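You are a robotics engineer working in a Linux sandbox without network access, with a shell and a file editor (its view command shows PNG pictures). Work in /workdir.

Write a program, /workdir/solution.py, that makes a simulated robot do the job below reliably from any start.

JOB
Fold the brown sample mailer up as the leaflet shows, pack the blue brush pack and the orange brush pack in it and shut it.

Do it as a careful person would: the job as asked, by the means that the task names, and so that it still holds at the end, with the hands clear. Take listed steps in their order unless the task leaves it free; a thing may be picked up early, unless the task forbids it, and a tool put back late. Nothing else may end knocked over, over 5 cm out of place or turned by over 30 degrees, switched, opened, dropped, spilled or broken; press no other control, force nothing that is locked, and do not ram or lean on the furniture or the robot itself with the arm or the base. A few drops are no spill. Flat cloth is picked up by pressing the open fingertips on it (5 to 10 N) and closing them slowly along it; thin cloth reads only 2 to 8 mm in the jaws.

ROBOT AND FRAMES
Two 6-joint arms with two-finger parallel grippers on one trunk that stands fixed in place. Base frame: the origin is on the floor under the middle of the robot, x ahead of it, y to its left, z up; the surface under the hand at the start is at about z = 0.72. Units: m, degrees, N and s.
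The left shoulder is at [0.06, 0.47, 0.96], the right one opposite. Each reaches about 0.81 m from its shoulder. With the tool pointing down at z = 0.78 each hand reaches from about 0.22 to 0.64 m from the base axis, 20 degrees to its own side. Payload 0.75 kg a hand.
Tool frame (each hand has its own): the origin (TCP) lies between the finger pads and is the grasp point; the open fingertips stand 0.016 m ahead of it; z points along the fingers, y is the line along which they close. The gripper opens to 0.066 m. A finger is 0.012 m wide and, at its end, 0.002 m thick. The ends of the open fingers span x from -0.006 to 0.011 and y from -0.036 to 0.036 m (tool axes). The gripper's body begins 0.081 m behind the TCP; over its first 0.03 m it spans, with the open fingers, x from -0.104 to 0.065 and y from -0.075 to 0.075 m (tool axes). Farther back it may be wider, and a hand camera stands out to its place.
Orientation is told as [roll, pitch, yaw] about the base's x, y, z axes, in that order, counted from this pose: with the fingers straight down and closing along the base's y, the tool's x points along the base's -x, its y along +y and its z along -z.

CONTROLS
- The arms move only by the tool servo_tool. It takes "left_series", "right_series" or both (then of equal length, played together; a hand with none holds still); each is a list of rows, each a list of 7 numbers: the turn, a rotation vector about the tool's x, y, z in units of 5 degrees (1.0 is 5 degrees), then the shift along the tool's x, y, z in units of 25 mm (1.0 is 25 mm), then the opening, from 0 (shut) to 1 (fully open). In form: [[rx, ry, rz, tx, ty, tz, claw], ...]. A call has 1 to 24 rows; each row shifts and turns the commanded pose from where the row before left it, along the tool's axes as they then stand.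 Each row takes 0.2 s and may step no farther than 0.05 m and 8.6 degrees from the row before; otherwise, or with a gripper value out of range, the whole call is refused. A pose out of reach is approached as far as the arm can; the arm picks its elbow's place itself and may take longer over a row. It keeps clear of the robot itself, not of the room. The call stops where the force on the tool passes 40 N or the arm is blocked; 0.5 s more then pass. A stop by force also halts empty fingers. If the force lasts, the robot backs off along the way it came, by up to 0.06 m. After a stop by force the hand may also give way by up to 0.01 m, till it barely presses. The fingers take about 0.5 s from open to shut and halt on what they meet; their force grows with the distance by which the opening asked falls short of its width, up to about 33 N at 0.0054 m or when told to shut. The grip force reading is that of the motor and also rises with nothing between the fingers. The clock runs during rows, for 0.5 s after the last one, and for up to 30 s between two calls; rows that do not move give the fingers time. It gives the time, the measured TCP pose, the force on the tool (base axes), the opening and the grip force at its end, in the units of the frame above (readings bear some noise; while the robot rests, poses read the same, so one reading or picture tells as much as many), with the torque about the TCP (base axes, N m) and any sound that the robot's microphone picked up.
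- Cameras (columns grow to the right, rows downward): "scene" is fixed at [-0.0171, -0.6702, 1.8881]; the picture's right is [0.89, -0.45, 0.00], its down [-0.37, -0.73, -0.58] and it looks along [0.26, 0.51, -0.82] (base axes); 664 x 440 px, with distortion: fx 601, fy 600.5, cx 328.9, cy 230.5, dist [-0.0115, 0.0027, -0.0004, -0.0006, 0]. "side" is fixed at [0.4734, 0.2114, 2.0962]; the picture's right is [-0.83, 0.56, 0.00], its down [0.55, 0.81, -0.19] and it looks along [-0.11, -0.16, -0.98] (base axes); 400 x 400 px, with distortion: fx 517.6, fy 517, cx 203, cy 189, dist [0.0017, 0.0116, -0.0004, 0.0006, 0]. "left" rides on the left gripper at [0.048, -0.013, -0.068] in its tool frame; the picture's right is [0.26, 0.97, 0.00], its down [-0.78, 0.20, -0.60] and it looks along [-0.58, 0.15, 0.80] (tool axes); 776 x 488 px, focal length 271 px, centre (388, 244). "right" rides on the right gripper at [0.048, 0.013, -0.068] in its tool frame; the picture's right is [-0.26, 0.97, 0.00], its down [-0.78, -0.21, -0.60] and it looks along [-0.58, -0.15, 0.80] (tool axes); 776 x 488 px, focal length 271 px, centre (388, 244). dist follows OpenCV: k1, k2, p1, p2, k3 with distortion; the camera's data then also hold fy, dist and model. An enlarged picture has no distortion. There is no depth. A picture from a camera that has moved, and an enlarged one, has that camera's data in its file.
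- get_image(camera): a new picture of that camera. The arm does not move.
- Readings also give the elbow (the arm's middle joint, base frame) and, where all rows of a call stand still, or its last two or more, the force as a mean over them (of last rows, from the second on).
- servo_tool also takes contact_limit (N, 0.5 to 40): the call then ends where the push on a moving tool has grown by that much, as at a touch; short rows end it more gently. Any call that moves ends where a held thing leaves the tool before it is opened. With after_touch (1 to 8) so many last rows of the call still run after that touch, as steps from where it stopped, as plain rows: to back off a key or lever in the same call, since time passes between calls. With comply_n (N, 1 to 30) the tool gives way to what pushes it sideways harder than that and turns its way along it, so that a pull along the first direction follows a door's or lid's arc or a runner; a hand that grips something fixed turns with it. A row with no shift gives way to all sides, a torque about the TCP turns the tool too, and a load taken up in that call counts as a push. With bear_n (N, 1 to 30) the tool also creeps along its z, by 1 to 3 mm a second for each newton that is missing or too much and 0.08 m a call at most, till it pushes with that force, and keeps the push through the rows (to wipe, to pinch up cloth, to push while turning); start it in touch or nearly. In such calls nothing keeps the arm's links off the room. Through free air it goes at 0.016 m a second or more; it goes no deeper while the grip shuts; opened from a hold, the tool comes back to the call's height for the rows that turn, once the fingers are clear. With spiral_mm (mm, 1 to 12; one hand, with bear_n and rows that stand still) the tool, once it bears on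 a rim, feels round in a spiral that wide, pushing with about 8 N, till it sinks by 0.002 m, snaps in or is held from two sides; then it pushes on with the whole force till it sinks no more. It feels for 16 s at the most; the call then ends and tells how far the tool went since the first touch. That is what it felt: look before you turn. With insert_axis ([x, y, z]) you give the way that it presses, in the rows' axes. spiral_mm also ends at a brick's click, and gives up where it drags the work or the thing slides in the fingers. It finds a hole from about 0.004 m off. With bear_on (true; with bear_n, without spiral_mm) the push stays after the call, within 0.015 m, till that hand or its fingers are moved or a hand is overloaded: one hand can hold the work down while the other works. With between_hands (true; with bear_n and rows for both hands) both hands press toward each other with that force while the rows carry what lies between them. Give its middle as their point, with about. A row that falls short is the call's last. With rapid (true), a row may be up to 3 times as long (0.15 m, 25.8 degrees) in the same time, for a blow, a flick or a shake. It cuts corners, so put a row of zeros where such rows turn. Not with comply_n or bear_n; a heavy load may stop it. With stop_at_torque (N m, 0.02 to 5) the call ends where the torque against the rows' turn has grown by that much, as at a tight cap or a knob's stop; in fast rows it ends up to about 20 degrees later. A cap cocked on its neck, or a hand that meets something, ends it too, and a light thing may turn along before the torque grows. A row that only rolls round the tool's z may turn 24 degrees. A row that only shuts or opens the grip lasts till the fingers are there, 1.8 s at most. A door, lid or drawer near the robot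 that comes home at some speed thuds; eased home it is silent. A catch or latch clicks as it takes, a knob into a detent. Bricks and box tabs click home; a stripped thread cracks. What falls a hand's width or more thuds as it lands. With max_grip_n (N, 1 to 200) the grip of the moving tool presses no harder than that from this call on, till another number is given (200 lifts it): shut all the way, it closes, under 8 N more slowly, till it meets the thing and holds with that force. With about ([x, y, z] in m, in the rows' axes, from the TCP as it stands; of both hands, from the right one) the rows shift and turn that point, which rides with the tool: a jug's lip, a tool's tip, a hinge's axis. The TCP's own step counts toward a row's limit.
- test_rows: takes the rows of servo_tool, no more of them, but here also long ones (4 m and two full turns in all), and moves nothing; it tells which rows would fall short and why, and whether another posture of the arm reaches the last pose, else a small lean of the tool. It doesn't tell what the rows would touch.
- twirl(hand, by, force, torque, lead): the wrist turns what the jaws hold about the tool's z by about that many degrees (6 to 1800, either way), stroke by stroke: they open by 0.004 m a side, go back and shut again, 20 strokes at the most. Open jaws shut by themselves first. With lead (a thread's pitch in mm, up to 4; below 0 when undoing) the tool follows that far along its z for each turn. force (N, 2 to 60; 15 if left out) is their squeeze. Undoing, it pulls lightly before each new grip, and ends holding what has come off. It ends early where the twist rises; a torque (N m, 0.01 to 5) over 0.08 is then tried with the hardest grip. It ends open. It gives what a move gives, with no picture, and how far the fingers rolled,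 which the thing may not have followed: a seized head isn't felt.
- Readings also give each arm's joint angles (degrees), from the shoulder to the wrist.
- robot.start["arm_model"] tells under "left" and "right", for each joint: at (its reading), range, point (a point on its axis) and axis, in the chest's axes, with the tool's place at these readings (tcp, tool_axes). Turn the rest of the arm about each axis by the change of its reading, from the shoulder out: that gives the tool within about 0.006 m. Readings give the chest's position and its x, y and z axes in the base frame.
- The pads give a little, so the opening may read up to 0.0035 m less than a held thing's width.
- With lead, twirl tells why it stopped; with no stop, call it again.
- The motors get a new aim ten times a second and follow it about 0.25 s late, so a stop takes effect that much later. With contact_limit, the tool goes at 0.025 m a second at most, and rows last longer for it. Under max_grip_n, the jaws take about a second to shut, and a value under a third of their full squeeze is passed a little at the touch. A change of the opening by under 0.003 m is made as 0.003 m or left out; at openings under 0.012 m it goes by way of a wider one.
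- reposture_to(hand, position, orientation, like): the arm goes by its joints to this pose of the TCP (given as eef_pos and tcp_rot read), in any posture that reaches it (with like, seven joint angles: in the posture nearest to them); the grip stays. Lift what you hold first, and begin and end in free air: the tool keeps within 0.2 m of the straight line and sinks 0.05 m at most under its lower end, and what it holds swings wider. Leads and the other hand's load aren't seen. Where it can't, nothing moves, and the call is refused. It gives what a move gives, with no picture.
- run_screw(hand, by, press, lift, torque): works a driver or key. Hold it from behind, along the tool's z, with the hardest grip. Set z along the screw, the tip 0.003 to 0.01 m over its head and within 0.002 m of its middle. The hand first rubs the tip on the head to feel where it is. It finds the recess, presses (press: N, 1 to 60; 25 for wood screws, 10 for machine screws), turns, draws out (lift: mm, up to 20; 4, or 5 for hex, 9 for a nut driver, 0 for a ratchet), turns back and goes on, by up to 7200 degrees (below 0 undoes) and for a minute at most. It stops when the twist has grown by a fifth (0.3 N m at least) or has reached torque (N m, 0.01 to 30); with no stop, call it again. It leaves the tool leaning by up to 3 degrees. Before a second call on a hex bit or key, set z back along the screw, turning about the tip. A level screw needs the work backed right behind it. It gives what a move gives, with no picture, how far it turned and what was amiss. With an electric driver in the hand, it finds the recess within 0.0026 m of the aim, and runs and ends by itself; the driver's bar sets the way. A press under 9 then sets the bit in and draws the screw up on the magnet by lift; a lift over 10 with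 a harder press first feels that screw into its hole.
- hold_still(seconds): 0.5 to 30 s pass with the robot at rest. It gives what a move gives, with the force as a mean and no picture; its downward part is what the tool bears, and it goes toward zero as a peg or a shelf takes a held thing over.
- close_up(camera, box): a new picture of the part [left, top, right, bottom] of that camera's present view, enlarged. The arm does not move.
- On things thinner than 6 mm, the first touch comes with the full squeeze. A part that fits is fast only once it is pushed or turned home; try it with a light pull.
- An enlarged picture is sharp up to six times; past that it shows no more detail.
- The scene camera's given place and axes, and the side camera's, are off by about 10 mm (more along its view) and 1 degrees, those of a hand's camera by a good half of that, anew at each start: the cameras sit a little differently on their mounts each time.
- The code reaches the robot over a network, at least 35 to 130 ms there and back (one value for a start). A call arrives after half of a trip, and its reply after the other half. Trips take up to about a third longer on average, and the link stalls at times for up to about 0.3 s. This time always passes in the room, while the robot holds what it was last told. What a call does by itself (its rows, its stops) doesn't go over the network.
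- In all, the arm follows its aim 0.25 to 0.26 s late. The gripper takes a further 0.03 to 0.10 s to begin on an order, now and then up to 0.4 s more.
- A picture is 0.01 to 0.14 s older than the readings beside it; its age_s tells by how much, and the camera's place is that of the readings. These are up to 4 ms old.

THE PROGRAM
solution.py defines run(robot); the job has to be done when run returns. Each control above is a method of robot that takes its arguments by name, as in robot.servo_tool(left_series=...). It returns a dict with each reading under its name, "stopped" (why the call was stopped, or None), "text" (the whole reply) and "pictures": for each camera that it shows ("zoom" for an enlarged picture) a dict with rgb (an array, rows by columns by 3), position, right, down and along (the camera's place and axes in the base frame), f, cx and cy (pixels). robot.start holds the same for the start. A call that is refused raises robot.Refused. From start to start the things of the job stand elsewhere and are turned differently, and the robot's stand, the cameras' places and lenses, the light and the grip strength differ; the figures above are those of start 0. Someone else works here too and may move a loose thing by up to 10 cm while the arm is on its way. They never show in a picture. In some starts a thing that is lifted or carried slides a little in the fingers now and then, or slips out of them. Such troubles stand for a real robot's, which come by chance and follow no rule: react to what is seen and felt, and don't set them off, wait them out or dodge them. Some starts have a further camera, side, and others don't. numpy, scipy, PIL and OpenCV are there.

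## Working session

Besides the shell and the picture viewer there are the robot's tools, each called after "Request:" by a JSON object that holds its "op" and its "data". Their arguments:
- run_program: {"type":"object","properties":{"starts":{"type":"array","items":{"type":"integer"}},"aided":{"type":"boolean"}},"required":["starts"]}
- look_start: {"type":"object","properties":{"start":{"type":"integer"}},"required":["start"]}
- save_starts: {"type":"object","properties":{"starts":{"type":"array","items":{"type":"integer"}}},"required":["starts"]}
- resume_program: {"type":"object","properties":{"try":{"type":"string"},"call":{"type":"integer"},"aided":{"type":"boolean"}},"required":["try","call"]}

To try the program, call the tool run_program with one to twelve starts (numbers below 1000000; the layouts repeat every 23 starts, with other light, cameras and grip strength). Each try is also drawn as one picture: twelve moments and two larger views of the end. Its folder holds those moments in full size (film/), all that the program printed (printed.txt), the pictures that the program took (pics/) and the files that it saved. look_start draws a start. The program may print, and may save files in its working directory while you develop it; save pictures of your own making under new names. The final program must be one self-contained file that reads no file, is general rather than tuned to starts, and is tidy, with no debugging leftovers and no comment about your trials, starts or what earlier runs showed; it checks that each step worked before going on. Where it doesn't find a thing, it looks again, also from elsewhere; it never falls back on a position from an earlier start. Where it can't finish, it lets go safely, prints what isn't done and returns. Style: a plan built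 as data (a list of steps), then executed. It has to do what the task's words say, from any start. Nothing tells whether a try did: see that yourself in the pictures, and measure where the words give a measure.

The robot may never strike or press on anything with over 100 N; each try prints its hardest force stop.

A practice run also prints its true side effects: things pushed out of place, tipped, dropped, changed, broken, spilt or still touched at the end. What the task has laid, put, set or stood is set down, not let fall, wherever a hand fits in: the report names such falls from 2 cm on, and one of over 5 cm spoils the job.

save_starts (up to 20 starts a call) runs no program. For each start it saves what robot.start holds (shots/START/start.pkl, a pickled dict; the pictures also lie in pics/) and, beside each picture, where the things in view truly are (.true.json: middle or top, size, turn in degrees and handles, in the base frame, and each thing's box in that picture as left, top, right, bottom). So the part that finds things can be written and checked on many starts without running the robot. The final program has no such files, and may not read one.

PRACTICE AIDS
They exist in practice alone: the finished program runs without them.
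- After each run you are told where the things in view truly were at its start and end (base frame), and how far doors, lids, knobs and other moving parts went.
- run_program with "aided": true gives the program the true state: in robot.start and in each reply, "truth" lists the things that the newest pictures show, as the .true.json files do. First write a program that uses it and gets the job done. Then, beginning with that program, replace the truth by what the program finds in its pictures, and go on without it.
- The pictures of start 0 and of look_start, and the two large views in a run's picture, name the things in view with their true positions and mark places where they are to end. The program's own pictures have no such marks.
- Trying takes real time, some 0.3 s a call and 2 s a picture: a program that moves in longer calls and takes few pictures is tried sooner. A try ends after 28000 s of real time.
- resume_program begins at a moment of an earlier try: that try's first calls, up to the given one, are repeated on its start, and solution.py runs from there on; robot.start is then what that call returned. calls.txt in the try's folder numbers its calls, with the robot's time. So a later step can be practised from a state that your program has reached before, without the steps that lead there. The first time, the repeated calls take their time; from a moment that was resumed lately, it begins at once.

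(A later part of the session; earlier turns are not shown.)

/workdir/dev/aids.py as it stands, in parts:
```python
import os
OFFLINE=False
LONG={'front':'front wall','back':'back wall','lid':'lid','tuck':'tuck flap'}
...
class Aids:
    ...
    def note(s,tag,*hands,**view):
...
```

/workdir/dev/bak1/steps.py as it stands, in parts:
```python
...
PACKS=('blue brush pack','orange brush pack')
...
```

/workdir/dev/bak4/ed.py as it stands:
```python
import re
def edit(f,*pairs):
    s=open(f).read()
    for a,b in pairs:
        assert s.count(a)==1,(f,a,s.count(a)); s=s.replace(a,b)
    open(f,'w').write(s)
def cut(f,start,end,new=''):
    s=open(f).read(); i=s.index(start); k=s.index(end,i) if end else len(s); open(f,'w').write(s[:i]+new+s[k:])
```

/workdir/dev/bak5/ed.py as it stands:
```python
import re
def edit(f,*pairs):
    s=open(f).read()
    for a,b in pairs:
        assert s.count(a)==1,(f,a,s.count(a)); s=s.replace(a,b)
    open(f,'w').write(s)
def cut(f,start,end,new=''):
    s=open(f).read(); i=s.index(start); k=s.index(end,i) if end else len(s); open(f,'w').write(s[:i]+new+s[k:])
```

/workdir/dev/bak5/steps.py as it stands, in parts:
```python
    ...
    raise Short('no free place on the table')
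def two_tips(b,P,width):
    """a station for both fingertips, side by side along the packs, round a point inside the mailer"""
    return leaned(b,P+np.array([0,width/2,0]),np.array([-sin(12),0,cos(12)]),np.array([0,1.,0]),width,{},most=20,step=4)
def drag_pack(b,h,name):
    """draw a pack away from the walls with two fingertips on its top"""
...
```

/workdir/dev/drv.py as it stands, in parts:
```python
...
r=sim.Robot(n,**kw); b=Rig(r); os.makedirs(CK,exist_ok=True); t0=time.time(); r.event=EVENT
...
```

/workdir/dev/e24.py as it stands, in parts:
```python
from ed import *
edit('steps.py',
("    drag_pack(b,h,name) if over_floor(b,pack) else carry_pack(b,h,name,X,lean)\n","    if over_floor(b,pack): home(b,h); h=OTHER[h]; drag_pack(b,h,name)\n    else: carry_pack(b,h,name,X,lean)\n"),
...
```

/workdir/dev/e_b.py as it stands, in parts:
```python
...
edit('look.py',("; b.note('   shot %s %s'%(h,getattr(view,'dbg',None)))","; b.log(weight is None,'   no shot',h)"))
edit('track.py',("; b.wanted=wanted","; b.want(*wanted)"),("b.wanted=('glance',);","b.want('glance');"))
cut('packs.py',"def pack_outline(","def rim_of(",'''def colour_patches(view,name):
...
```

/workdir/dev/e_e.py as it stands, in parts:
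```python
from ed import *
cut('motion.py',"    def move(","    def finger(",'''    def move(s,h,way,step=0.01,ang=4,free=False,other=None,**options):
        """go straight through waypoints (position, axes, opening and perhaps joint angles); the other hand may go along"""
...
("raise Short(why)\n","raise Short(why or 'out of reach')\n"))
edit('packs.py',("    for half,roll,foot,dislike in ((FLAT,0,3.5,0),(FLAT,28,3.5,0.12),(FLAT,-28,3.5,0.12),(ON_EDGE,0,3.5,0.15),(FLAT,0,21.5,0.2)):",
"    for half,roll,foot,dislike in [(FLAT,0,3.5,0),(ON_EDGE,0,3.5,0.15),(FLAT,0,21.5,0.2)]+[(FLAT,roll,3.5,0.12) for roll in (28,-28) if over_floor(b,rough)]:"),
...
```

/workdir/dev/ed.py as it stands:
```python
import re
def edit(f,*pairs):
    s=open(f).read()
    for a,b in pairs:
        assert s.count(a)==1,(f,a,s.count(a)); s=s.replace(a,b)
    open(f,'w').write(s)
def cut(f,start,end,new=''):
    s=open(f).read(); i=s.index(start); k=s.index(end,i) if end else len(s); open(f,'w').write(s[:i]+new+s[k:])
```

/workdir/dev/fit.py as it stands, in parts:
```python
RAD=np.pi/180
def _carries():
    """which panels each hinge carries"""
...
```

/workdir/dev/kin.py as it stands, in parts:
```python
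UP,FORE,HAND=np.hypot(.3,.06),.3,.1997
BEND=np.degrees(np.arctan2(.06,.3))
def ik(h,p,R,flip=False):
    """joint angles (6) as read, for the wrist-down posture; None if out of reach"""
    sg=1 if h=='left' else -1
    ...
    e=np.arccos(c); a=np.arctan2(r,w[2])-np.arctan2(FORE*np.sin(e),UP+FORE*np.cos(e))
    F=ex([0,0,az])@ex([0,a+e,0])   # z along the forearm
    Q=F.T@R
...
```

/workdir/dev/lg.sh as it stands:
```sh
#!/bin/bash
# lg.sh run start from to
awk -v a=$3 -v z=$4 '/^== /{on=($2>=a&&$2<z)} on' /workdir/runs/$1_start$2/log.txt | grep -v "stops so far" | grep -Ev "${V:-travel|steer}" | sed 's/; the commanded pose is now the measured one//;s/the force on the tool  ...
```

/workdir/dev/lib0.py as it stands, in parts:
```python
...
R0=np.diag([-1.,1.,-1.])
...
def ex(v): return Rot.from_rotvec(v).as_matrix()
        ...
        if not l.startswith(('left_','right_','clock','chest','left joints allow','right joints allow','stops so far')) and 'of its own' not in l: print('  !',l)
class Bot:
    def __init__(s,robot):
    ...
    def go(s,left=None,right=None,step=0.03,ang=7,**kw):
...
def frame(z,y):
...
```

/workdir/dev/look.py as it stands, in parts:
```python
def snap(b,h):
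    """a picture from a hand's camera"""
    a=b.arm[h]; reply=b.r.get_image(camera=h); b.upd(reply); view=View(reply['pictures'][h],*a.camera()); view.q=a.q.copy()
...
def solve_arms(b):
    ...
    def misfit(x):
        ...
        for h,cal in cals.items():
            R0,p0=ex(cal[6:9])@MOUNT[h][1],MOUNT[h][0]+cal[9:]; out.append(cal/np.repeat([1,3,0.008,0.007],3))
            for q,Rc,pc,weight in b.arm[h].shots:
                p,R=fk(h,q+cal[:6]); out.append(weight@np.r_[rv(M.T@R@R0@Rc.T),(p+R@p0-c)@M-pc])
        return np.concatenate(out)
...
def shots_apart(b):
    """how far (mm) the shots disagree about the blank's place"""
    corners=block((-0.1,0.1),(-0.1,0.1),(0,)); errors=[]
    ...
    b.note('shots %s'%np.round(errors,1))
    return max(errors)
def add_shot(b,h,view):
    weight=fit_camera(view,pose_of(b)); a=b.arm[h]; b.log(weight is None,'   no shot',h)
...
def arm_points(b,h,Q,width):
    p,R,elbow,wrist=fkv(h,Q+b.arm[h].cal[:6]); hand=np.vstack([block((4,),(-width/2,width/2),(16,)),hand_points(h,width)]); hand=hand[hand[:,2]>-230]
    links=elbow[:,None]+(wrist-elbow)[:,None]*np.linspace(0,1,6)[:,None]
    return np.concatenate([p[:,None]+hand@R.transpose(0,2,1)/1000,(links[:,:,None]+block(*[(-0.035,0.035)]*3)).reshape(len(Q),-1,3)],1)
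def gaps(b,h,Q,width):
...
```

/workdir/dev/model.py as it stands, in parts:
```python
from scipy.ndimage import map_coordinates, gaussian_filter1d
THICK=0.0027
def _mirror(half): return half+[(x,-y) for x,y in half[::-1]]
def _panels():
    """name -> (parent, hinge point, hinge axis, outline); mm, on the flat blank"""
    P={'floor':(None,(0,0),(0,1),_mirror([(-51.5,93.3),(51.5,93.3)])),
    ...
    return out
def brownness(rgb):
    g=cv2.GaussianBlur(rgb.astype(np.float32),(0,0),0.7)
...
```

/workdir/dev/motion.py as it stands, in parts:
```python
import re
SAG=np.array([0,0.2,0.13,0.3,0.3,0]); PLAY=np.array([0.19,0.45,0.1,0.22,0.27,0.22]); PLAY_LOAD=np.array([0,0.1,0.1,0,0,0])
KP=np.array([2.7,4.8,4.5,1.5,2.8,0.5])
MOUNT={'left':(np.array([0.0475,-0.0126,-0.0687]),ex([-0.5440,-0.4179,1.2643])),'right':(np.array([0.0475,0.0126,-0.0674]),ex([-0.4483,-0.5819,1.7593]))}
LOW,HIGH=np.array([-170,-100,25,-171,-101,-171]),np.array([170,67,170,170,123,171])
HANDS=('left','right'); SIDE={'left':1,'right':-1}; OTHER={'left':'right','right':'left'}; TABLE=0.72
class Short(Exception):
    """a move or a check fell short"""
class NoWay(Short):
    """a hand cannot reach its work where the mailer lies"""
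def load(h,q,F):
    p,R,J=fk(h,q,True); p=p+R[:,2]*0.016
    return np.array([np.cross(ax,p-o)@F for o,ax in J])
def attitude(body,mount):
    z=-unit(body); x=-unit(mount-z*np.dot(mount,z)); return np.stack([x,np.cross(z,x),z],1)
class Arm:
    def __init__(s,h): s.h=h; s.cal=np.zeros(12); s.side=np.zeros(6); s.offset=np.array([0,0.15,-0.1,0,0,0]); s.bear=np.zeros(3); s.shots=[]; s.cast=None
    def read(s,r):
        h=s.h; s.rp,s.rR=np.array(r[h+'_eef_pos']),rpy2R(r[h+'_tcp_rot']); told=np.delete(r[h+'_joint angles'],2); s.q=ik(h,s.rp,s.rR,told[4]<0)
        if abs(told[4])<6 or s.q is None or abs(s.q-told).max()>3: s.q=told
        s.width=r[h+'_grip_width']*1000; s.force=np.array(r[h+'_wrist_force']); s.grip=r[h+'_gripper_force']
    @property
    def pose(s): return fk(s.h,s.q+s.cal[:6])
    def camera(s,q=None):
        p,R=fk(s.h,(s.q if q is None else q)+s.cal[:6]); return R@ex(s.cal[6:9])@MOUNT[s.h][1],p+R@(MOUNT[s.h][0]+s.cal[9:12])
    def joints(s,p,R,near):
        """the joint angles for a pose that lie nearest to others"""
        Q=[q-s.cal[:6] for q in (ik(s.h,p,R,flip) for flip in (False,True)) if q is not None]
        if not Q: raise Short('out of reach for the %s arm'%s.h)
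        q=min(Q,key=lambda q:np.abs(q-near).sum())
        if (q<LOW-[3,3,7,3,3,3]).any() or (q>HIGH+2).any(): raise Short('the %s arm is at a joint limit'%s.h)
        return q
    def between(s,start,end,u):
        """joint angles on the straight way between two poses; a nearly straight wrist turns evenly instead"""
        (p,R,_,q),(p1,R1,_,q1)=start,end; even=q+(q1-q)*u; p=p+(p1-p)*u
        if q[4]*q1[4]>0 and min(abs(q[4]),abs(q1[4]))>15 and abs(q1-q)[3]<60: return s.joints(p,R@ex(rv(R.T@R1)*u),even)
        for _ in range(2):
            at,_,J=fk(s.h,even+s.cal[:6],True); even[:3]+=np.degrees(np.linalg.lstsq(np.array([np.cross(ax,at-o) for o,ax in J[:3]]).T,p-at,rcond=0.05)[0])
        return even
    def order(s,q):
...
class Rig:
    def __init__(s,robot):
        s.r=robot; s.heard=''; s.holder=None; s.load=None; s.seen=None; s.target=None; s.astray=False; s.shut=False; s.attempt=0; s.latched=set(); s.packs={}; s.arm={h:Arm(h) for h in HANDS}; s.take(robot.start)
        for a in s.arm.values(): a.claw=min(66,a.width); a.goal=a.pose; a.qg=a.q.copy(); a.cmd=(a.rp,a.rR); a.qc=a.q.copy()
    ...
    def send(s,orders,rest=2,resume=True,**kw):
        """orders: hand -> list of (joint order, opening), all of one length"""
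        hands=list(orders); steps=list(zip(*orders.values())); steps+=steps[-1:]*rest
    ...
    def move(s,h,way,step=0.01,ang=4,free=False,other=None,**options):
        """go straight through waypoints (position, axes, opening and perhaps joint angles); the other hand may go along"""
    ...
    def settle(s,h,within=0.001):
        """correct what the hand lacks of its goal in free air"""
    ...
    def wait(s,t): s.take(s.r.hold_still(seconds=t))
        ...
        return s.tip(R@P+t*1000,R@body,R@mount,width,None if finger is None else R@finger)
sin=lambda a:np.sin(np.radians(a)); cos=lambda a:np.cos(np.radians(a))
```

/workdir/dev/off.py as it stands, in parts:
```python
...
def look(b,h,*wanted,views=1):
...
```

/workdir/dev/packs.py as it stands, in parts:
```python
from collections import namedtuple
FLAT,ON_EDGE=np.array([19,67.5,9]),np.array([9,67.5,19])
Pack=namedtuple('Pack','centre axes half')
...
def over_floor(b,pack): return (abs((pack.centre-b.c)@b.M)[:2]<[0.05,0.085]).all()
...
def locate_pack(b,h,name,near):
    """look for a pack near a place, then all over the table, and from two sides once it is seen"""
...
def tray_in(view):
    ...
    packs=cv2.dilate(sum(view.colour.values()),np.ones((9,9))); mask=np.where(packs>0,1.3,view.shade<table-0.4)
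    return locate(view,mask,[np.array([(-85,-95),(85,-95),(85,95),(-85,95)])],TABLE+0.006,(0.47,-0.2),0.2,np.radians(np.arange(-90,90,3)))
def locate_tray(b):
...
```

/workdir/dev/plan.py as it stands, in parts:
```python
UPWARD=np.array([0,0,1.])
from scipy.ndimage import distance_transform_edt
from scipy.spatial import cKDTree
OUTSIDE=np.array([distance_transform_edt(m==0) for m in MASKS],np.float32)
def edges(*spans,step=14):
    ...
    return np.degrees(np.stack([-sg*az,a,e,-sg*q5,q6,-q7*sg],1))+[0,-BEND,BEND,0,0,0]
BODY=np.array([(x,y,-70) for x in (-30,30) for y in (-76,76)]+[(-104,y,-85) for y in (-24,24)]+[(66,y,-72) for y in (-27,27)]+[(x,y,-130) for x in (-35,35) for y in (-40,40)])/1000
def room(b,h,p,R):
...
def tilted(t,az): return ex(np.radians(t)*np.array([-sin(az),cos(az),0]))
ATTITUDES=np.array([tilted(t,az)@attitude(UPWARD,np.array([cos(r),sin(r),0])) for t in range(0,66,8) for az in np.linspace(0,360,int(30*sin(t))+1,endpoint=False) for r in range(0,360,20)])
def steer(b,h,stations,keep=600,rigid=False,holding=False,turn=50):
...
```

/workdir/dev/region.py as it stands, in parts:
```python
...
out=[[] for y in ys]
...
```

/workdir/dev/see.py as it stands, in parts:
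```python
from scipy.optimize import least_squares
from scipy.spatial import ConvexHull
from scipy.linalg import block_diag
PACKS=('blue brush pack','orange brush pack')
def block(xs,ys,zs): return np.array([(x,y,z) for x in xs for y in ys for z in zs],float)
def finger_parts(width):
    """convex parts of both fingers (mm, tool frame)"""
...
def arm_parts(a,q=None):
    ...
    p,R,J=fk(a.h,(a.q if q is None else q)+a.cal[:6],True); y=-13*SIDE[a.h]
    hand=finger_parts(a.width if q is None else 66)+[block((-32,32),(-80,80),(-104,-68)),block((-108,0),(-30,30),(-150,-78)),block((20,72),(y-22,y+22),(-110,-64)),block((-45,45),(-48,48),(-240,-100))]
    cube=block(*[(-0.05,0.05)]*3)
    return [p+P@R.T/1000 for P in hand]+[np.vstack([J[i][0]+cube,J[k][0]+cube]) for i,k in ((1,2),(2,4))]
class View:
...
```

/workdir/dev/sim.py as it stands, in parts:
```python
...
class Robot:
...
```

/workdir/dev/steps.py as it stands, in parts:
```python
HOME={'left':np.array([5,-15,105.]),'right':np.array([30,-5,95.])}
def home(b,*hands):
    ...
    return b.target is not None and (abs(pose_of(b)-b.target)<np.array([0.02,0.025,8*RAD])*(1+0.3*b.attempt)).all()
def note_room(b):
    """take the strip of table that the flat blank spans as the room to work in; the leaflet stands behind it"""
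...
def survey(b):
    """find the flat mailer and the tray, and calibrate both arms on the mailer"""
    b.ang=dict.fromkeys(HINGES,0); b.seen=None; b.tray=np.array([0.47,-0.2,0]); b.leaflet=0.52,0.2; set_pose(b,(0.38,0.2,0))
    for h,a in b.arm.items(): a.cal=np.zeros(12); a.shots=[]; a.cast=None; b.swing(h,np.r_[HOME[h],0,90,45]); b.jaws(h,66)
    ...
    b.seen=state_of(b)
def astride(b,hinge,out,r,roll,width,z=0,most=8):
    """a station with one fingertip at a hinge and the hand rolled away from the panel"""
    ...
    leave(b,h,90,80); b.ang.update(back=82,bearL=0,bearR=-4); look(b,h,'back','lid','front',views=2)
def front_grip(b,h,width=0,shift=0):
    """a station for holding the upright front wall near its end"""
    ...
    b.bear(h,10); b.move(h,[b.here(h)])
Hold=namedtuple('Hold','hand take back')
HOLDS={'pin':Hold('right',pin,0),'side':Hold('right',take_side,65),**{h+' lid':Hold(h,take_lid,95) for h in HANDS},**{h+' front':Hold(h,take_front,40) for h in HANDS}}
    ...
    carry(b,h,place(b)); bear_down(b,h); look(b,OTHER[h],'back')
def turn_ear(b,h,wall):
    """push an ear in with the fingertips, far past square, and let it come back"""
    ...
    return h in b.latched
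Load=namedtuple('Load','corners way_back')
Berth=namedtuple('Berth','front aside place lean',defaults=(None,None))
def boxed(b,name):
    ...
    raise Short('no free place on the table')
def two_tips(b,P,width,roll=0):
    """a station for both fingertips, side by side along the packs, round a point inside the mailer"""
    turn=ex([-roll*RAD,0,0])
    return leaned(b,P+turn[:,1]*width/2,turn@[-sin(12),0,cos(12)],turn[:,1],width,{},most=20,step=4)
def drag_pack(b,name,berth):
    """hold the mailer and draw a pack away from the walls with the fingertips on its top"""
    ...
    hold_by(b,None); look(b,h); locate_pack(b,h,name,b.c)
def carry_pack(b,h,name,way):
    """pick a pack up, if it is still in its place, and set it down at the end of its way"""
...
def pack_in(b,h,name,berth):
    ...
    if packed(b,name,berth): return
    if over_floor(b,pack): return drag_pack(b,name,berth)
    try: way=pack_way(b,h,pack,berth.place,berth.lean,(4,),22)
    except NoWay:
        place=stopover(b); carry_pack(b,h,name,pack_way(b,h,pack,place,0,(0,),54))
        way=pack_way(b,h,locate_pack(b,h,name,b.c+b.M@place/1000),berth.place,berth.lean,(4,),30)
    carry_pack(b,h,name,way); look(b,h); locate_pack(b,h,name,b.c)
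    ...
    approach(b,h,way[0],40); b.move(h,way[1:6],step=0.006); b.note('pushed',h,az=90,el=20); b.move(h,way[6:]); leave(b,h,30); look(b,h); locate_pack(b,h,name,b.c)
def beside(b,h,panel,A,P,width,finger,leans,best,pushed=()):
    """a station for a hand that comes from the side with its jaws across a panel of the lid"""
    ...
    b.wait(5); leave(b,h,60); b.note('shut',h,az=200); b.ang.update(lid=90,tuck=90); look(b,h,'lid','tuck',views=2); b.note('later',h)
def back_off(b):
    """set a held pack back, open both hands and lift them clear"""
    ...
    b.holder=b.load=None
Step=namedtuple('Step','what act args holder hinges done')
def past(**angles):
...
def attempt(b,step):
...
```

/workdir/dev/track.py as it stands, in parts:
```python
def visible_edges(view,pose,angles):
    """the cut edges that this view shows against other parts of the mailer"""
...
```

```bash
cd /workdir/dev; python3 - <<'EOF'
from ed import *
edit('steps.py',("berth.lean,(4,),22)\n    except","berth.lean,(4,),most)\n    except"),("berth.lean,(4,),30)","berth.lean,(4,),most)"),("    if over_floor(b,pack): return drag_pack(b,name,berth)\n","    if over_floor(b,pack): return drag_pack(b,name,berth)\n    most=30 if b.attempt else 22\n"))
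EOF
cat > tdrag.py <<'EOF'
import sys,os
sys.argv=[sys.argv[0],sys.argv[1],sys.argv[2],sys.argv[2],sys.argv[5] if len(sys.argv)>5 else 'mu_f=0.9,mu_c=0.7,mu_t=0.4']+sys.argv[3:5]
exec(open('drv.py').read().split('try:')[0])
import mujoco
name=PACKS[a-19]; dx,dy=map(float,sys.argv[5:7]); j=r.m.jnt_qposadr[r.m.body(name.split()[0]).jntadr[0]]
r.d.qpos[j:j+3]+=b.M@[dx,dy,0.5]/1000; mujoco.mj_forward(r.m,r.d); b.wait(1); locate_pack(b,'left',name,b.c)
print(attempt(b,PLAN[a-1]))
if r.frames: r.frames=r.frames[-16:]; r.sheet()
EOF
for t in "0 19 0 11" "4 19 0 -11" "5 20 0 11" "12 20 -8 -12" "17 19 -14 8" ; do echo "## $t"; python3 tdrag.py $t 2>&1 | grep -v travel | sed 's/err.*true//' | cut -c1-170; done
```

```text
## 0 19 0 11
   blue b at [31.  9. 12.] tilt 0  0.00  tilt 0
   steer 1 (30,-180,-0) (30,-180,-0)
side gripped r[-14 -90  46] F[-1  0  1] w9 innerR=89 |m [0 0] -0 t0 R.tipm>outerR:10 R.tipp>innerR:10
   steer 107 (23,122,-176)
dragged l[22 27 22] F[-4 13 12] w0 lid=-4 wingL=-1 topR=93 innerR=88 |m [0 0] -0 t0 R.tipm>outerR:11 R.tipp>innerR:12 L.cam>wingL:1 L.tipm>blue:18 L.rail>right.rail:14 L.
   blue b at [31.  2. 12.] tilt 0  0.00  tilt 0
True
## 4 19 0 -11
   blue b at [ 31. -13.  12.] tilt 0  0.00  tilt 0
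   steer 1 (30,180,0) (30,180,0)
side gripped r[-14 -90  46] F[-1 -1  1] w9  |m [0 0] -0 t0 R.tipm>outerR:10 R.tipp>innerR:10
   steer 122 (23,122,-176)
dragged l[25 32 24] F[-1 -1  0] w0 lid=-6 wingL=-2 topR=94 |m [0 0] 0 t0 R.tipm>outerR:12 R.tipp>innerR:13 L.rail>right.rail:17 L.cam>lid:2 L.cam>wingL:2
   blue b at [ 31. -14.  12.] tilt 0  0.00  tilt 0
  not yet
   blue b at [ 31. -14.  12.] tilt 0  0.00  tilt 0
   steer 1 (30,180,0) (30,180,0)
side gripped r[-14 -90  46] F[0 0 0] w9 front=83 lid=0 topR=91 innerR=90 |m [0 0] 0 t0 R.tipm>outerR:11 R.tipp>innerR:11
   steer 113 (23,122,-176)
dragged l[26 32 24] F[-1 -1  0] w0 lid=-7 topR=93 innerR=88 |m [0 0] 0 t0 R.tipm>outerR:23 R.tipp>innerR:32 L.rail>right.rail:24 L.cam>lid:2 L.cam>wingL:2
   blue b at [ 30. -14.  12.] tilt 0  0.00  tilt 0
  not yet
   blue b at [ 30. -14.  12.] tilt 0  0.00  tilt 0
   steer 1 (30,-180,-0) (30,-180,-0)
side gripped r[-14 -90  46] F[0 0 0] w9 lid=0 topR=91 innerR=90 |m [0 0] 0 t0 R.tipm>outerR:10 R.tipp>innerR:11
   steer 115 (23,122,-176)
dragged l[28 31 24] F[-1 -1  0] w0 lid=-9 outerR=90 topR=93 innerR=88 |m [0 0] 0 t0 R.tipm>outerR:11 R.tipp>innerR:13 L.rail>right.rail:17 L.cam>lid:2 L.cam>wingL:2
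   blue b at [ 29. -15.  12.] tilt 0  0.00  tilt 0
  not yet
   blue b at [ 29. -15.  12.] tilt 0  0.00  tilt 0
   steer 1 (30,180,-0) (30,180,-0)
side gripped r[-14 -90  46] F[0 0 0] w9 lid=-2 topR=90 innerR=91 |m [0 0] 0 t0 L.cam>wingL:2 R.tipm>outerR:10 R.tipp>innerR:12
   steer 105 (23,122,-176)
dragged l[28 32 22] F[-2 -2  2] w0 back=83 lid=-9 wingL=-4 topL=90 topR=92 innerR=89 |m [0 1] 0 t0 R.tipm>outerR:23 R.tipp>innerR:27 L.rail>right.rail:13 L.cam>lid:2 L.ti
   blue b at [ 30. -10.  12.] tilt 0  0.00  tilt 0
  not yet
   blue b at [ 30. -10.  12.] tilt 0  0.00  tilt 0
   steer 1 (30,180,-0) (30,180,-0)
side gripped r[-14 -90  46] F[ 0 -1  0] w9 lid=-2 wingL=-1 topR=90 innerR=91 |m [0 0] 0 t0 R.tipm>outerR:10 R.tipp>innerR:12
   steer 115 (21,112,-177)
dragged l[21 26 22] F[-4 -4  4] w0 lid=-9 |m [1 1] -0 t0 R.tipm>outerR:11 R.tipp>innerR:12 L.cam>lid:5 L.rail>right.rail:3 L.tipm>blue:9 L.cam>wingL:4
   blue b at [30. -4. 12.] tilt 0  0.00  tilt 0
True
## 5 20 0 11
   orange at [-7.  9. 20.] tilt 30  0.00  tilt 30
   orange at [-7.  9. 20.] tilt 30  0.00  tilt 30
   steer 3 (30,-180,-0) (30,-180,-0)
side gripped r[-14 -90  46] F[ 0 -1  0] w9 innerR=90 |m [0 0] 0 t0 R.tipm>outerR:10 R.tipp>innerR:10
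   steer 79 (20,102,-179)
dragged l[ 8 29 34] F[-1 14  6] w0 lid=-2 wingL=-1 topR=94 innerR=87 |m [1 0] -0 t0 R.tipm>outerR:11 R.tipp>innerR:13 L.tipm>orange:15 L.cam>wingL:1 L.tipp>orange:3 L.rai
   orange at [-9.  4. 12.] tilt 0  0.00  tilt 0
True
## 12 20 -8 -12
   orange at [-22. -13.  12.] tilt 0  0.00  tilt 0
   orange at [-22. -13.  12.] tilt 0  0.00  tilt 0
   steer 1 (30,180,-0) (30,180,-0)
side gripped r[-14 -90  46] F[ 0 -1  0] w9 innerR=90 |m [0 0] 0 t0 R.tipm>outerR:10 R.tipp>innerR:10
   steer 67 (20,90,180)
dragged l[-5 31 36] F[0 0 0] w0 topL=90 topR=92 innerR=89 |m [  7 -12] -2 t1 R.tipm>outerR:15 R.tipp>innerR:23 L.rail>right.rail:39 R.finp>front:16
   orange at [-26. -17.  12.] tilt 0  0.00  tilt 0
  not yet
   orange at [-26. -17.  12.] tilt 0  0.00  tilt 0
   steer 1 (26,-180,-0) (26,-180,-0)
side gripped r[-14 -90  46] F[-1 -1  1] w9 topR=91 |m [0 0] -0 t0 R.finp>front:5 R.tipm>outerR:12 R.tipp>innerR:12
   steer 64 (20,90,180)
dragged l[-1 33 34] F[0 0 0] w0 lid=2 topR=92 |m [  5 -13] -1 t0 R.tipm>outerR:14 R.tipp>innerR:25 L.rail>right.rail:33 R.finp>front:10
   orange at [-28. -17.  12.] tilt 0  0.00  tilt 0
  not yet
   orange at [-28. -17.  12.] tilt 0  0.00  tilt 0
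   steer 0 (26,180,-0) (26,180,-0)
side gripped r[-14 -90  46] F[-1  0  1] w9  |m [0 0] -0 t0 R.finp>front:4 R.tipm>outerR:12 R.tipp>innerR:10
   steer 62 (20,90,180)
dragged l[ 3 33 35] F[0 0 0] w0 front=84 innerL=90 |m [  5 -12] -1 t0 R.tipm>outerR:15 R.tipp>innerR:25 L.rail>right.rail:35 R.finp>front:8
   orange at [-30. -17.  12.] tilt 0  0.00  tilt 0
  not yet
   orange at [-30. -17.  12.] tilt 0  0.00  tilt 0
   steer 0 (26,-180,-0) (26,-180,-0)
side gripped r[-14 -90  46] F[-1 -1  1] w9 topR=91 |m [0 0] -0 t0 R.finp>front:6 R.tipm>outerR:12 R.tipp>innerR:10
   steer 63 (20,90,180)
dragged l[ 3 33 34] F[0 0 0] w0 topR=92 |m [  5 -12] -1 t0 R.tipm>outerR:15 R.tipp>innerR:18 L.rail>right.rail:29 R.finp>front:8
   orange at [-31. -18.  12.] tilt 0  0.00  tilt 0
  not yet
   orange at [-31. -18.  12.] tilt 0  0.00  tilt 0
   steer 0 (26,-180,0) (26,-180,0)
side gripped r[-14 -90  46] F[-1 -1  1] w9 topR=91 innerR=90 |m [0 0] -0 t0 R.finp>front:4 R.tipm>outerR:12 R.tipp>innerR:10
   steer 64 (20,90,-180)
dragged l[ 4 33 34] F[0 0 0] w0 topR=92 innerR=89 |m [  6 -12] -1 t0 R.tipm>outerR:13 R.tipp>innerR:17 L.rail>right.rail:29 R.finp>front:11
   orange at [-31. -18.  12.] tilt 0  0.00  tilt 0
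  not yet
False
## 17 19 -14 8
   blue b at [17.  6. 12.] tilt 0  0.00  tilt 0
   steer 2 (4,-180,-180) (8,-180,180) (12,-180,180)
pushed l[ 6  0 13] F[-1  0  0] w44  |m [0 0] -0 t0 L.tipp>blue:1
   blue b at [31.  5. 12.] tilt 0  0.00  tilt 0
True
```

```bash
cd /workdir/dev; python3 - <<'EOF'
from ed import *
cut('steps.py','def drag_pack','def carry_pack','''def shove_pack(b,name,berth):
    """reach down astride the wall that a pack lies too near to, and push the pack off it with the back of the inner finger"""
    P=boxed(b,name); top=P[np.argsort(P[:,2])[4:]].mean(0); del b.packs[name]; forward=P[:,0].min()<berth.front; h='left' if forward or top[1]>0 else 'right'; home(b,OTHER[h])
    if forward: out,foot,wall,face,lean,panels=np.array([-1.,0,0]),(0,top[1],12),50,-berth.front-6,0,['front','fearL','fearR']
    else: out,foot,wall,face,lean,panels=np.array([0,SIDE[h],0.]),(np.clip(top[0],-8,22),0,12),86,FLAT[1],26,chain(h)+[k+'ear'+h[0].upper() for k in 'fb']
    body=np.array([-sin(lean),0,cos(lean)]); end=face+2+0.43*(top[2]-12); at=lambda reach,rise:leaned(b,foot+out*reach+body*rise,body,-out,46,dict.fromkeys(panels,0),most=20,step=4,scale=10)
    way=steer(b,h,[at(*v) for v in ((wall-15,70),(wall-15,42),(wall-1,32),(wall-1,0),(end,0),(end+4,0),(end+4,70))],rigid=True)
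    approach(b,h,way[0],40); b.move(h,way[1:3]); b.settle(h); b.move(h,way[3:5],step=0.004); b.note('shoved',h,az=180,el=70); b.move(h,way[5:]); leave(b,h,30); look(b,h); locate_pack(b,h,name,b.c)
''')
s=open('steps.py').read().replace('drag_pack','shove_pack'); open('steps.py','w').write(s)
edit('steps.py',("""def two_tips(b,P,width,roll=0):""","def two_tips(b,P,width):"),("""    turn=ex([-roll*RAD,0,0])
    return leaned(b,P+turn[:,1]*width/2,turn@[-sin(12),0,cos(12)],turn[:,1],width,{},most=20,step=4)
""","""    return leaned(b,P+np.array([0,width/2,0]),np.array([-sin(12),0,cos(12)]),np.array([0,1.,0]),width,{},most=20,step=4)
"""))
EOF
for t in "0 19 0 11" "4 19 0 -11" "5 20 0 11" "12 20 -8 -12" "17 20 -22 0" "0 20 0 -13"; do echo "## $t"; python3 tdrag.py $t 2>&1 | grep -v travel | sed 's/err.*true//' | cut -c1-170 | head -12; done
```

```text
## 0 19 0 11
   blue b at [31.  9. 12.] tilt 0  0.00  tilt 0
   steer 4 (22,180,180) (22,180,180) (22,180,180)
shoved l[23 97 13] F[0 2 3] w46  |m [0 0] -0 t0 L.tipp>blue:8
   blue b at [31.  0. 12.] tilt 0  0.00  tilt 0
True
## 4 19 0 -11
   blue b at [ 31. -13.  12.] tilt 0  0.00  tilt 0
   steer 15 (22,-180,180) (22,-180,180) (22,-180,180)
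shoved r[ 24 -96  15] F[ 0 -1  2] w46  |m [2 2] 0 t0 R.tipm>blue:10
   blue b at [31. -2. 12.] tilt 0  0.00  tilt 0
True
## 5 20 0 11
   orange at [-7.  9. 20.] tilt 30  0.00  tilt 30
   orange at [-7.  9. 20.] tilt 30  0.00  tilt 30
   steer 15 (14,180,-180) (14,180,-180) (14,180,-180)
shoved l[ 10 101  13] F[0 1 2] w46 outerL=90 innerL=90 |m [0 0] -0 t0 L.tipp>orange:7
   orange at [-18.   5.  12.] tilt 0  0.00  tilt 0
  not yet
   orange at [-17.   5.  12.] tilt 0  0.00  tilt 0
True
## 12 20 -8 -12
   orange at [-22. -13.  12.] tilt 0  0.00  tilt 0
   orange at [-22. -13.  12.] tilt 0  0.00  tilt 0
   steer 31 (10,-180,-180) (10,-180,-180) (10,-180,-180)
shoved r[ -6 -96  15] F[ 0 -1  3] w46  |m [0 0] -0 t0 R.tipm>innerR:0 R.tipm>orange:4
   orange at [-19.  -0.  12.] tilt 0  0.00  tilt 0
True
## 17 20 -22 0
   orange at [-20.  -2.  12.] tilt 0  0.00  tilt 0
   orange at [-20.  -2.  12.] tilt 0  0.00  tilt 0
True
## 0 20 0 -13
   orange at [ -6. -15.  20.] tilt 31  0.00  tilt 31
   orange at [ -6. -15.  20.] tilt 31  0.00  tilt 31
   steer 9 (22,-180,180) (22,-180,180) (22,-180,180)
shoved r[ 10 -99  14] F[0 0 0] w46 lid=2 innerR=90 |m [6 6] 0 t0 R.tipm>orange:11 R.tipm>innerR:6
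   orange at [-9. -4. 20.] tilt 29  0.00  tilt 29
True
```

```bash
cd /workdir/dev; sed -i 's/PACKS\[a-19\]/PACKS[a>=20]/' tdrag.py; for t in "0 18 -35 0" "4 18 -48 8" "12 20 -21 0"; do echo "## $t"; python3 tdrag.py $t 2>&1 | grep -v travel | sed 's/err.*true//' | cut -c1-170 | head -12; done; W=400 ./lg.sh 059 97 0 2 | head -40 | cut -c1-220
```

```text
## 0 18 -35 0
   blue b at [-23.  -2.  12.] tilt 0  0.00  tilt 0
   blue b at [-23.  -2.  12.] tilt 0  0.00  tilt 0
   steer 1 (0,-180,90) (0,-180,90) (0,-180,90)
shoved l[-40  -3  13] F[-1  0  2] w46  |m [0 0] -0 t0 L.tipm>blue:6
   blue b at [ 7. -5. 12.] tilt 0  0.00  tilt 0
True
## 4 18 -48 8
   blue b at [-3.  8. 12.] tilt 0  0.00  tilt 0
   blue b at [-2.  8. 12.] tilt 0  0.00  tilt 0
   steer 1 (0,-180,90) (0,-180,90) (0,-180,90)
shoved l[-40   7  12] F[0 0 1] w46  |m [0 0] 0 t0 L.tipm>blue:4
   blue b at [10.  8. 12.] tilt 0  0.00  tilt 0
  not yet
   blue b at [10.  8. 12.] tilt 0  0.00  tilt 0
   steer 1 (0,-180,90) (0,-180,90) (0,-180,90)
shoved l[-40   8  12] F[0 0 0] w46  |m [0 0] 0 t0 L.tipm>blue:1
   blue b at [10.  8. 12.] tilt 0  0.00  tilt 0
  not yet
   blue b at [10.  8. 12.] tilt 0  0.00  tilt 0
## 12 20 -21 0
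   orange at [-20.  -1.  12.] tilt 0  0.00  tilt 0
   orange at [-20.  -1.  12.] tilt 0  0.00  tilt 0
True
== 0 find the mailer and the tray 0.0 0 real 0
   blank [  0.32    0.17  -15.001] 0.81 0.76
   tray [ 0.434  -0.156   0.9425] 1.23 1.00
   vs truth [-0.1  0.4  0.3]
shots [ 2.   0.6  0.6  1.3  1.5  1.   2.6  1.2  1.7  2.3  1.  31.7  0.9  2.7  1. ]
   Short Short the pictures of the mailer disagree [('survey', 860)]
stopped l[-113  167  203] F[2 0 0] w66 r[ 280 -509  402] F[ 0  0 -1] w66  |m [0 0] 0 t0 
  stopped: the pictures of the mailer disagree
   blank [  0.32    0.17  -15.001] 0.81 0.76
   tray [ 0.434  -0.16    0.9425] 1.22 1.00
   vs truth [ 0.2 -0.3  0.4]
shots [ 1.6  0.9  0.9  0.9  2.   1.   2.5  1.2  1.3  2.2  0.5 18.2  0.8  2.2  1.1]
   Short Short the pictures of the mailer disagree [('survey', 860)]
stopped l[-114  167  203] F[ 3 -1  0] w66 r[ 279 -510  402] F[ 0  1 -2] w66  |m [0 0] 0 t0 
  stopped: the pictures of the mailer disagree
   blank [  0.32    0.182 -18.001] 0.80 0.77
   tray [ 0.442  -0.156   0.9425] 1.20 1.00
   vs truth [0.8 0.3 0.4]
shots [1.9 0.5 1.8 0.8 1.8 1.3 2.4 2.1 0.9 1.9 3.  0.4 0.8 1.6 0.9]
== 1 fold the front wall up 246.2 146 real 418
   look#149 v1 hit 1.00/71 err [ 0.2 -1.6  0. ]  glance
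down l[-114    0    4] F[1 0 8] w0  |m [0 0] 0 t0 
nudged l[-92   1   4] F[-4  2  3] w0  |m [18  1] 0 t0 
   look#158 v1 hit 0.98/181 err [ 1.6 -0.  -0.2]  
   look#161 v1 hit 0.97/77 err [ 1.1 -0.8 -0.5]  glance
pressed l[-79   0   3] F[ 5 -4 21] w59  |m [-1  0] 0 t0 
bite l[-83  -1   3] F[-3 -2 27] w44  |m [-2  0] 0 t0 
rolled l[-72   5  11] F[-4  1  1] w0  |m [-13   5] -1 t0 
let go l[-56  12  43] F[-1  0 -2] w66  |m [-12   4] -1 t0 
   look#173 v1 hit 0.99/176 moved [-11   6  -1] err [-0.4 -1.6 -0.3] front 0+1  
   look#175 v2 hit 0.99/335 moved [-11   7  -1] err [-0.  -0.8 -0.2] front 0+1  
stopped l[-41  68  80] F[0 0 0] w66 r[ 121 -396  334] F[ 0  0 -1] w66  |m [0 1] 0 t0 
  stopped: no way for the left hand
   look#182 v1 hit 0.97/151 err [ 1.6  0.2 -0.1] front 0+0 wingL 0+0 wingR 0-1  
   look#184 v2 hit 0.97/379 err [ 1.1  0.1 -0.1] front 0-0 wingL 0+1 wingR 0+0  
   look#187 v1 hit 1.00/73 err [ 0.2 -1.4 -0.1]  glance
down l[-115    0    4] F[ 1  0 10] w0  |m [-1  0] 0 t0 
nudged l[-98   0   4] F[-5  1  3] w0  |m [11  1] -1 t0 
   look#196 v1 hit 0.98/176 err [1.7 0.  0.6]  
   look#199 v1 hit 0.99/75 err [ 0.9 -0.5  0.2]  glance
```

```bash
cd /workdir/dev; python3 - <<'EOF'
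from ed import *
edit('steps.py',("(0,top[1],12),50,","(0,np.average(P[:,1],weights=np.exp(-P[:,0]/20)),12),50,"))
edit('look.py',("    return max(errors)\n","    return sorted(errors)[-2]\n"),('"""how far (mm) the shots disagree about the blank\'s place"""','"""how far (mm) the shots, but for the worst one, disagree about the blank\'s place"""'))
import ast
for f in 'lib0 kin model motion plan see look fit track packs steps main'.split():
    t=ast.parse(open(f+'.py').read()); out=[]
    for n in t.body:
        if isinstance(n,(ast.FunctionDef,ast.ClassDef)):
            if not ast.get_docstring(n): out.append(n.name)
            if isinstance(n,ast.ClassDef): out+=['.'+m.name for m in n.body if isinstance(m,ast.FunctionDef) and not ast.get_docstring(m)]
    print(f,*out)
EOF
for m in black yapf autopep8 pyflakes ruff pylint pycodestyle; do python3 -c "import $m" 2>/dev/null && echo have $m; done; grep -n "R2rpy\|rpy2R\|frame(\|proj(\|odd(" sim.py aids.py off.py | cut -c1-120; python3 tdrag.py 4 18 -48 8 2>&1 | grep -v travel | sed 's/err.*true//' | cut -c1-170 | head -12
```

```text
lib0 rpy2R R2rpy rv ex unit odd Bot .__init__ .pose .rows .go .err proj zoom_at frame
kin fk
model _mirror rot _samples brownness
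motion load attitude Arm .__init__ .read .pose .camera .order Rig .__init__ .take .aim .jaws .wait .tip .on
plan edges hand_points ikv tilted point
see block .__init__ .pixels .at .free .sort_colours placed turned silhouette
look add_shot arm_points
fit unpack state_of .__init__ .place .doubt
track latched_hinges
packs pack_corners over_floor upright
steps pose_of set_pose chain on_flap ear_step raise_step roll_step pack_step
main
sim.py:119:            r.update({h+'_eef_pos':p.tolist(),h+'_tcp_rot':R2rpy(R).tolist(),h+'_wrist_force':s.F[h].tolist()
sim.py:152:        s.cmd[hand]=(np.array(position),rpy2R(orientation)); a,b=s.aim[hand],s.solve(hand,*s.cmd[hand],like);
aids.py:10:        if 'zoom' not in r['pictures'] and not any(h in r['pictures'] for h in HANDS) or r is s.r.start or r.
   blue b at [-3.  8. 12.] tilt 0  0.00  tilt 0
   blue b at [-2.  8. 12.] tilt 0  0.00  tilt 0
   steer 2 (4,-90,90) (4,-90,90) (4,-90,90)
shoved l[-40  48  13] F[-1  0  2] w46  |m [0 0] 0 t0 L.tipm>blue:8
   blue b at [11.  5. 12.] tilt 0  0.00  tilt 0
True
```

```bash
cd /workdir/dev; python3 - <<'EOF'
from ed import *
import re,ast
s=open('lib0.py').read()
odd=s[s.index('def odd'):s.index('class Bot')]
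open('lib0.py','w').write('''import re
from collections import namedtuple
import cv2
import numpy as np
from scipy.linalg import block_diag
from scipy.ndimage import distance_transform_edt, map_coordinates
from scipy.optimize import least_squares
from scipy.spatial import ConvexHull, cKDTree
from scipy.spatial.transform import Rotation as Rot
## Geometry
RAD=np.pi/180
UPWARD=np.array([0,0,1.])
# The tool's axes at zero roll, pitch and yaw.
FINGERS_DOWN=np.diag([-1.,1.,-1.])
def sin(degrees):
    """the sine of an angle in degrees"""
    return np.sin(np.radians(degrees))
def cos(degrees):
    """the cosine of an angle in degrees"""
    return np.cos(np.radians(degrees))
def rpy2R(rpy):
    """the tool's axes for a roll, pitch and yaw"""
    return Rot.from_euler('xyz',rpy,degrees=True).as_matrix()@FINGERS_DOWN
def R2rpy(R):
    """the roll, pitch and yaw of the tool's axes"""
    return Rot.from_matrix(R@FINGERS_DOWN).as_euler('xyz',degrees=True)
def rv(R):
    """the rotation vector of a matrix"""
    return Rot.from_matrix(R).as_rotvec()
def ex(v):
    """the matrix of a rotation vector"""
    return Rot.from_rotvec(v).as_matrix()
def unit(v):
    """a vector scaled to length one"""
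    return np.asarray(v,float)/np.linalg.norm(v)
def block(xs,ys,zs):
    """all points of a grid"""
    return np.array([(x,y,z) for x in xs for y in ys for z in zs],float)
''')
edit('aids.py',('import os\n','import os,pickle\nfrom PIL import Image\nnp.set_printoptions(precision=4,suppress=True,linewidth=160)\n'+odd))
edit('kin.py',("UP,FORE,HAND=np.hypot","## The arms' kinematics\n# Lengths of the upper arm, the forearm and the hand; the upper arm is cranked by BEND degrees.\nUP,FORE,HAND=np.hypot"),("   # z along the forearm",""),("joint angles (6) as read, for the wrist-down posture; None if out of reach","the six joint angles for a pose, with the wrist flipped or not; None if out of reach"))
edit('model.py',("from scipy.ndimage import map_coordinates, gaussian_filter1d\n","## The mailer's shape\n# The board's thickness (m).\n"),("name -> (parent, hinge point, hinge axis, outline); mm, on the flat blank","each panel's parent, hinge point, hinge axis and outline (mm, on the flat blank)"))
cut('model.py','def brownness',None)
edit('motion.py',("import re\n","## Moving the arms\n# Each joint's sag under gravity (degrees per N m), its play by friction (degrees) and how that grows with the load.\n"),("KP=np.array","# Each joint's stiffness (N m per degree).\nKP=np.array"),("MOUNT={","# The place and axes of each hand's camera in its tool frame.\nMOUNT={"),("LOW,HIGH=","# The joints' ranges (degrees).\nLOW,HIGH="),
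 ("sin=lambda a:np.sin(np.radians(a)); cos=lambda a:np.cos(np.radians(a))\nUPWARD=np.array([0,0,1.])\n",""),
 ("orders: hand -> list of (joint order, opening), all of one length","play each hand's list of joint orders and openings as servo rows; all lists are of one length"),
 ("s.r=robot; s.heard=''; s.holder=None; s.load=None; s.seen=None; s.target=None; s.astray=False; s.shut=False; s.attempt=0; s.latched=set(); s.packs={}; s.arm","s.r=robot; s.M=s.c=s.ang=s.seen=None; s.tray=s.leaflet=s.span=None; s.holder=s.load=s.target=None; s.astray=s.shut=False; s.heard=''; s.attempt=0; s.latched=set(); s.packs={}; s.arm"))
edit('plan.py',("from scipy.ndimage import distance_transform_edt\nfrom scipy.spatial import cKDTree\n","## Choosing the hands' poses\n# For each panel, how far (mm) a point of the flat blank lies outside it.\n"),("BODY=np.array","# The corners of a gripper's body (m, tool frame).\nBODY=np.array"),("ATTITUDES=np","# Attitudes of a hand that points more or less downward.\nATTITUDES=np"))
edit('see.py',("from scipy.optimize import least_squares\nfrom scipy.spatial import ConvexHull\nfrom scipy.linalg import block_diag\n","## Pictures\n"),("def block(xs,ys,zs): return np.array([(x,y,z) for x in xs for y in ys for z in zs],float)\n",""),("    hand=finger_parts","    parts=finger_parts"),("for P in hand]","for P in parts]"))
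edit('look.py',("\ndef snap(b,h)","## Calibrating the arms and moving them through free air\ndef snap(b,h)"),("hand=np.vstack([block((4,)","shell=np.vstack([block((4,)"),("hand=hand[hand[:,2]>-230]","shell=shell[shell[:,2]>-230]"),("p[:,None]+hand@R","p[:,None]+shell@R"),("R0,p0=ex","turn,p0=ex"),("M.T@R@R0@Rc.T","M.T@R@turn@Rc.T"))
edit('fit.py',("RAD=np.pi/180\n","## Fitting the mailer's place and hinge angles to pictures\n"))
edit('track.py',("def visible_edges","## Looking at the mailer\ndef visible_edges"))
edit('packs.py',("from collections import namedtuple\n","## Looking for the packs and the tray\n# Half the size (mm) of a pack that lies flat or on its long edge.\n"))
edit('steps.py',("HOME={'left'","## Common moves\n# Shoulder and elbow angles at which a hand is out of the way.\nHOME={'left'"),("def note_room","## Finding the work\n# Where the cameras look first (x, y, yaw); nothing is grasped before it has been seen.\nLOOK_FOR_MAILER,LOOK_FOR_TRAY=(0.38,0.2,0),(0.47,-0.2,0)\ndef note_room"),
 ("b.tray=np.array([0.47,-0.2,0]); b.leaflet=0.52,0.2; set_pose(b,(0.38,0.2,0))","b.tray=np.array(LOOK_FOR_TRAY); set_pose(b,LOOK_FOR_MAILER); b.leaflet=b.c[0]+0.14,b.c[1]"),
 ("def astride","## The front and back walls\ndef astride"),("def front_grip","## Holding the mailer and sliding it about\ndef front_grip"),("def turn_ear","## The ears and the side walls\ndef turn_ear"),
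 ("Load=namedtuple","## Packing\n# A carried pack: its corners in the tool frame, and the waypoints back to where it lay.\nLoad=namedtuple"),("Berth=namedtuple","# Where a pack belongs (mm, mailer frame): its least X, its greatest offset in Y, and where and at what lean it is set down.\nBerth=namedtuple"),
 ("Hold=namedtuple","# A way to hold the mailer: the hand, how it takes hold, and how far (mm) it draws back to let go.\nHold=namedtuple"),
 ("def beside","## The lid\ndef beside"),("def back_off","## The plan and its execution\ndef back_off"),("Step=namedtuple","# A step: its name, its action and arguments, how the mailer is held, the hinges it moves and the check that it is done.\nStep=namedtuple"))
edit('packs.py',("TABLE+0.006,(0.47,-0.2),0.2","TABLE+0.006,LOOK_FOR_TRAY,0.2"))
D={'kin':dict(fk="the tool's place and axes for joint angles; if asked, also a point on each joint's axis and its direction"),
'model':dict(_mirror="an outline from its left half",rot="the matrix of a turn (radians) about a unit axis",_samples="points along all panels' edges (panel, place, direction, outward normal, hinge or -1), and each panel's mask"),
'motion':{'load':"the joint torques that a force at the fingertips needs",'attitude':"the tool's axes, from the directions toward its body and toward its motor",'Arm':"one arm's readings, calibration, goal and state of friction",'read':"take this arm's readings from a reply",'pose':"the tool's place and axes by the calibrated joints",'camera':"the axes and place of the hand's camera",'order':"the joint angles to ask for, so that the soft joints come to rest at these",'Rig':"the robot, and what is known about the mailer, the packs and the tray",'take':"take in a reply's readings and sounds",'aim':"reposture to a joint order",'jaws':"open or shut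 the jaws to a width (mm)",'wait':"hold still",'tip':"a waypoint with the fingertips, or the finger on one side, at P (mm, mailer frame)",'on':"the same, given in a panel's own flat coordinates"},
'plan':dict(edges="points along the edges of a box",hand_points="points on the surface of a hand, the fingers first (mm, tool frame)",ikv="joint angles for rows of poses",tilted="a turn that tilts the vertical by t degrees toward an azimuth",point="a panel's flat point in the mailer frame (mm)"),
'see':{'pixels':"where points show in the picture",'at':"an image's values at these pixels",'free':"which points are in the picture and not behind the robot",'sort_colours':"sort the pixels into brown board, the packs' colours and the rest",'placed':"plane points, moved to a pose (x, y, yaw)",'turned':"the axes and origin of the mailer frame at a pose",'silhouette':"the mask that the mailer covers in a view"},
'look':dict(add_shot="add a picture of the flat blank to an arm's calibration, if its outline fits",arm_points="points on the hand and forearm for rows of joint angles"),
'fit':{'unpack':"the pose and hinge angles of a state",'state_of':"the mailer's present state: x and y (mm), yaw and hinge angles (degrees)",'place':"set the cameras by a state's small errors; gives its pose and hinge angles",'doubt':"how unexpected a state is"},
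'track':dict(latched_hinges="the hinges that the finished side walls hold fast"),
'packs':dict(pack_corners="a pack's corners in the base frame",over_floor="whether a pack lies over the mailer's floor",upright="a pack's axes without its roll and pitch"),
'steps':dict(pose_of="the mailer's x, y and yaw",set_pose="take the mailer to lie at this x, y and yaw",chain="the panels of a hand's side wall, from the floor outward",on_flap="a point under the inner wall when the side wall's hinges stand at these angles",ear_step="the step that turns an ear in",raise_step="the step that raises an outer wall",roll_step="the step that rolls a side wall in",pack_step="a step that brings a pack to its berth")}
for f,docs in D.items():
    s=open(f+'.py').read()
    for n,d in docs.items():
        m=re.findall(r'^( {0,4})((?:def %s\(.*?\)|class %s):)( ?)(.*)$'%(n,n),s,flags=re.M); m=[x for x in m if f!='see' or True]
        if n in('at','place','on','point','edges','turned'): m=m[:1]
        assert len(m)==1,(f,n,m); ind,head,sp,rest=m[0]
        s=s.replace(ind+head+sp+rest+'\n',ind+head+'\n'+ind+'    """'+d+'"""\n'+(ind+'    '+rest+'\n' if rest else ''),1)
    open(f+'.py','w').write(s)
EOF
grep -n "s.last" motion.py | cut -c1-80; head -3 sim.py | cut -c1-200; ./all.sh 17 20 "pack down|   Short|  not" "mu_f=0.9,mu_c=0.7,mu_t=0.6" 0
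```

```text
47:        s.last=r; s.heard+=''.join(re.findall('heard.*',r['text']))
76:            s.take(s.r.servo_tool(**{h+'_series':v for h,v in ser.items()},**
84:            elif why or 'out of reach' in s.last['text']: raise Short(why or 
"""My own rough model of the cell, built from measurements; used to check motions before trying them."""
import sys,time,copy,mujoco
for _f in ('lib0','kin','model'): exec(open(f'/workdir/dev/{_f}.py').read())
finishedTraceback (most recent call last):
  File "<stdin>", line 48, in <module>
  File "/workdir/dev/ed.py", line 5, in edit
    assert s.count(a)==1,(f,a,s.count(a)); s=s.replace(a,b)
           ^^^^^^^^^^^^^
AssertionError: ('motion.py', 'sin=lambda a:np.sin(np.radians(a)); cos=lambda a:np.cos(np.radians(a))\nUPWARD=np.array([0,0,1.])\n', 0)
```

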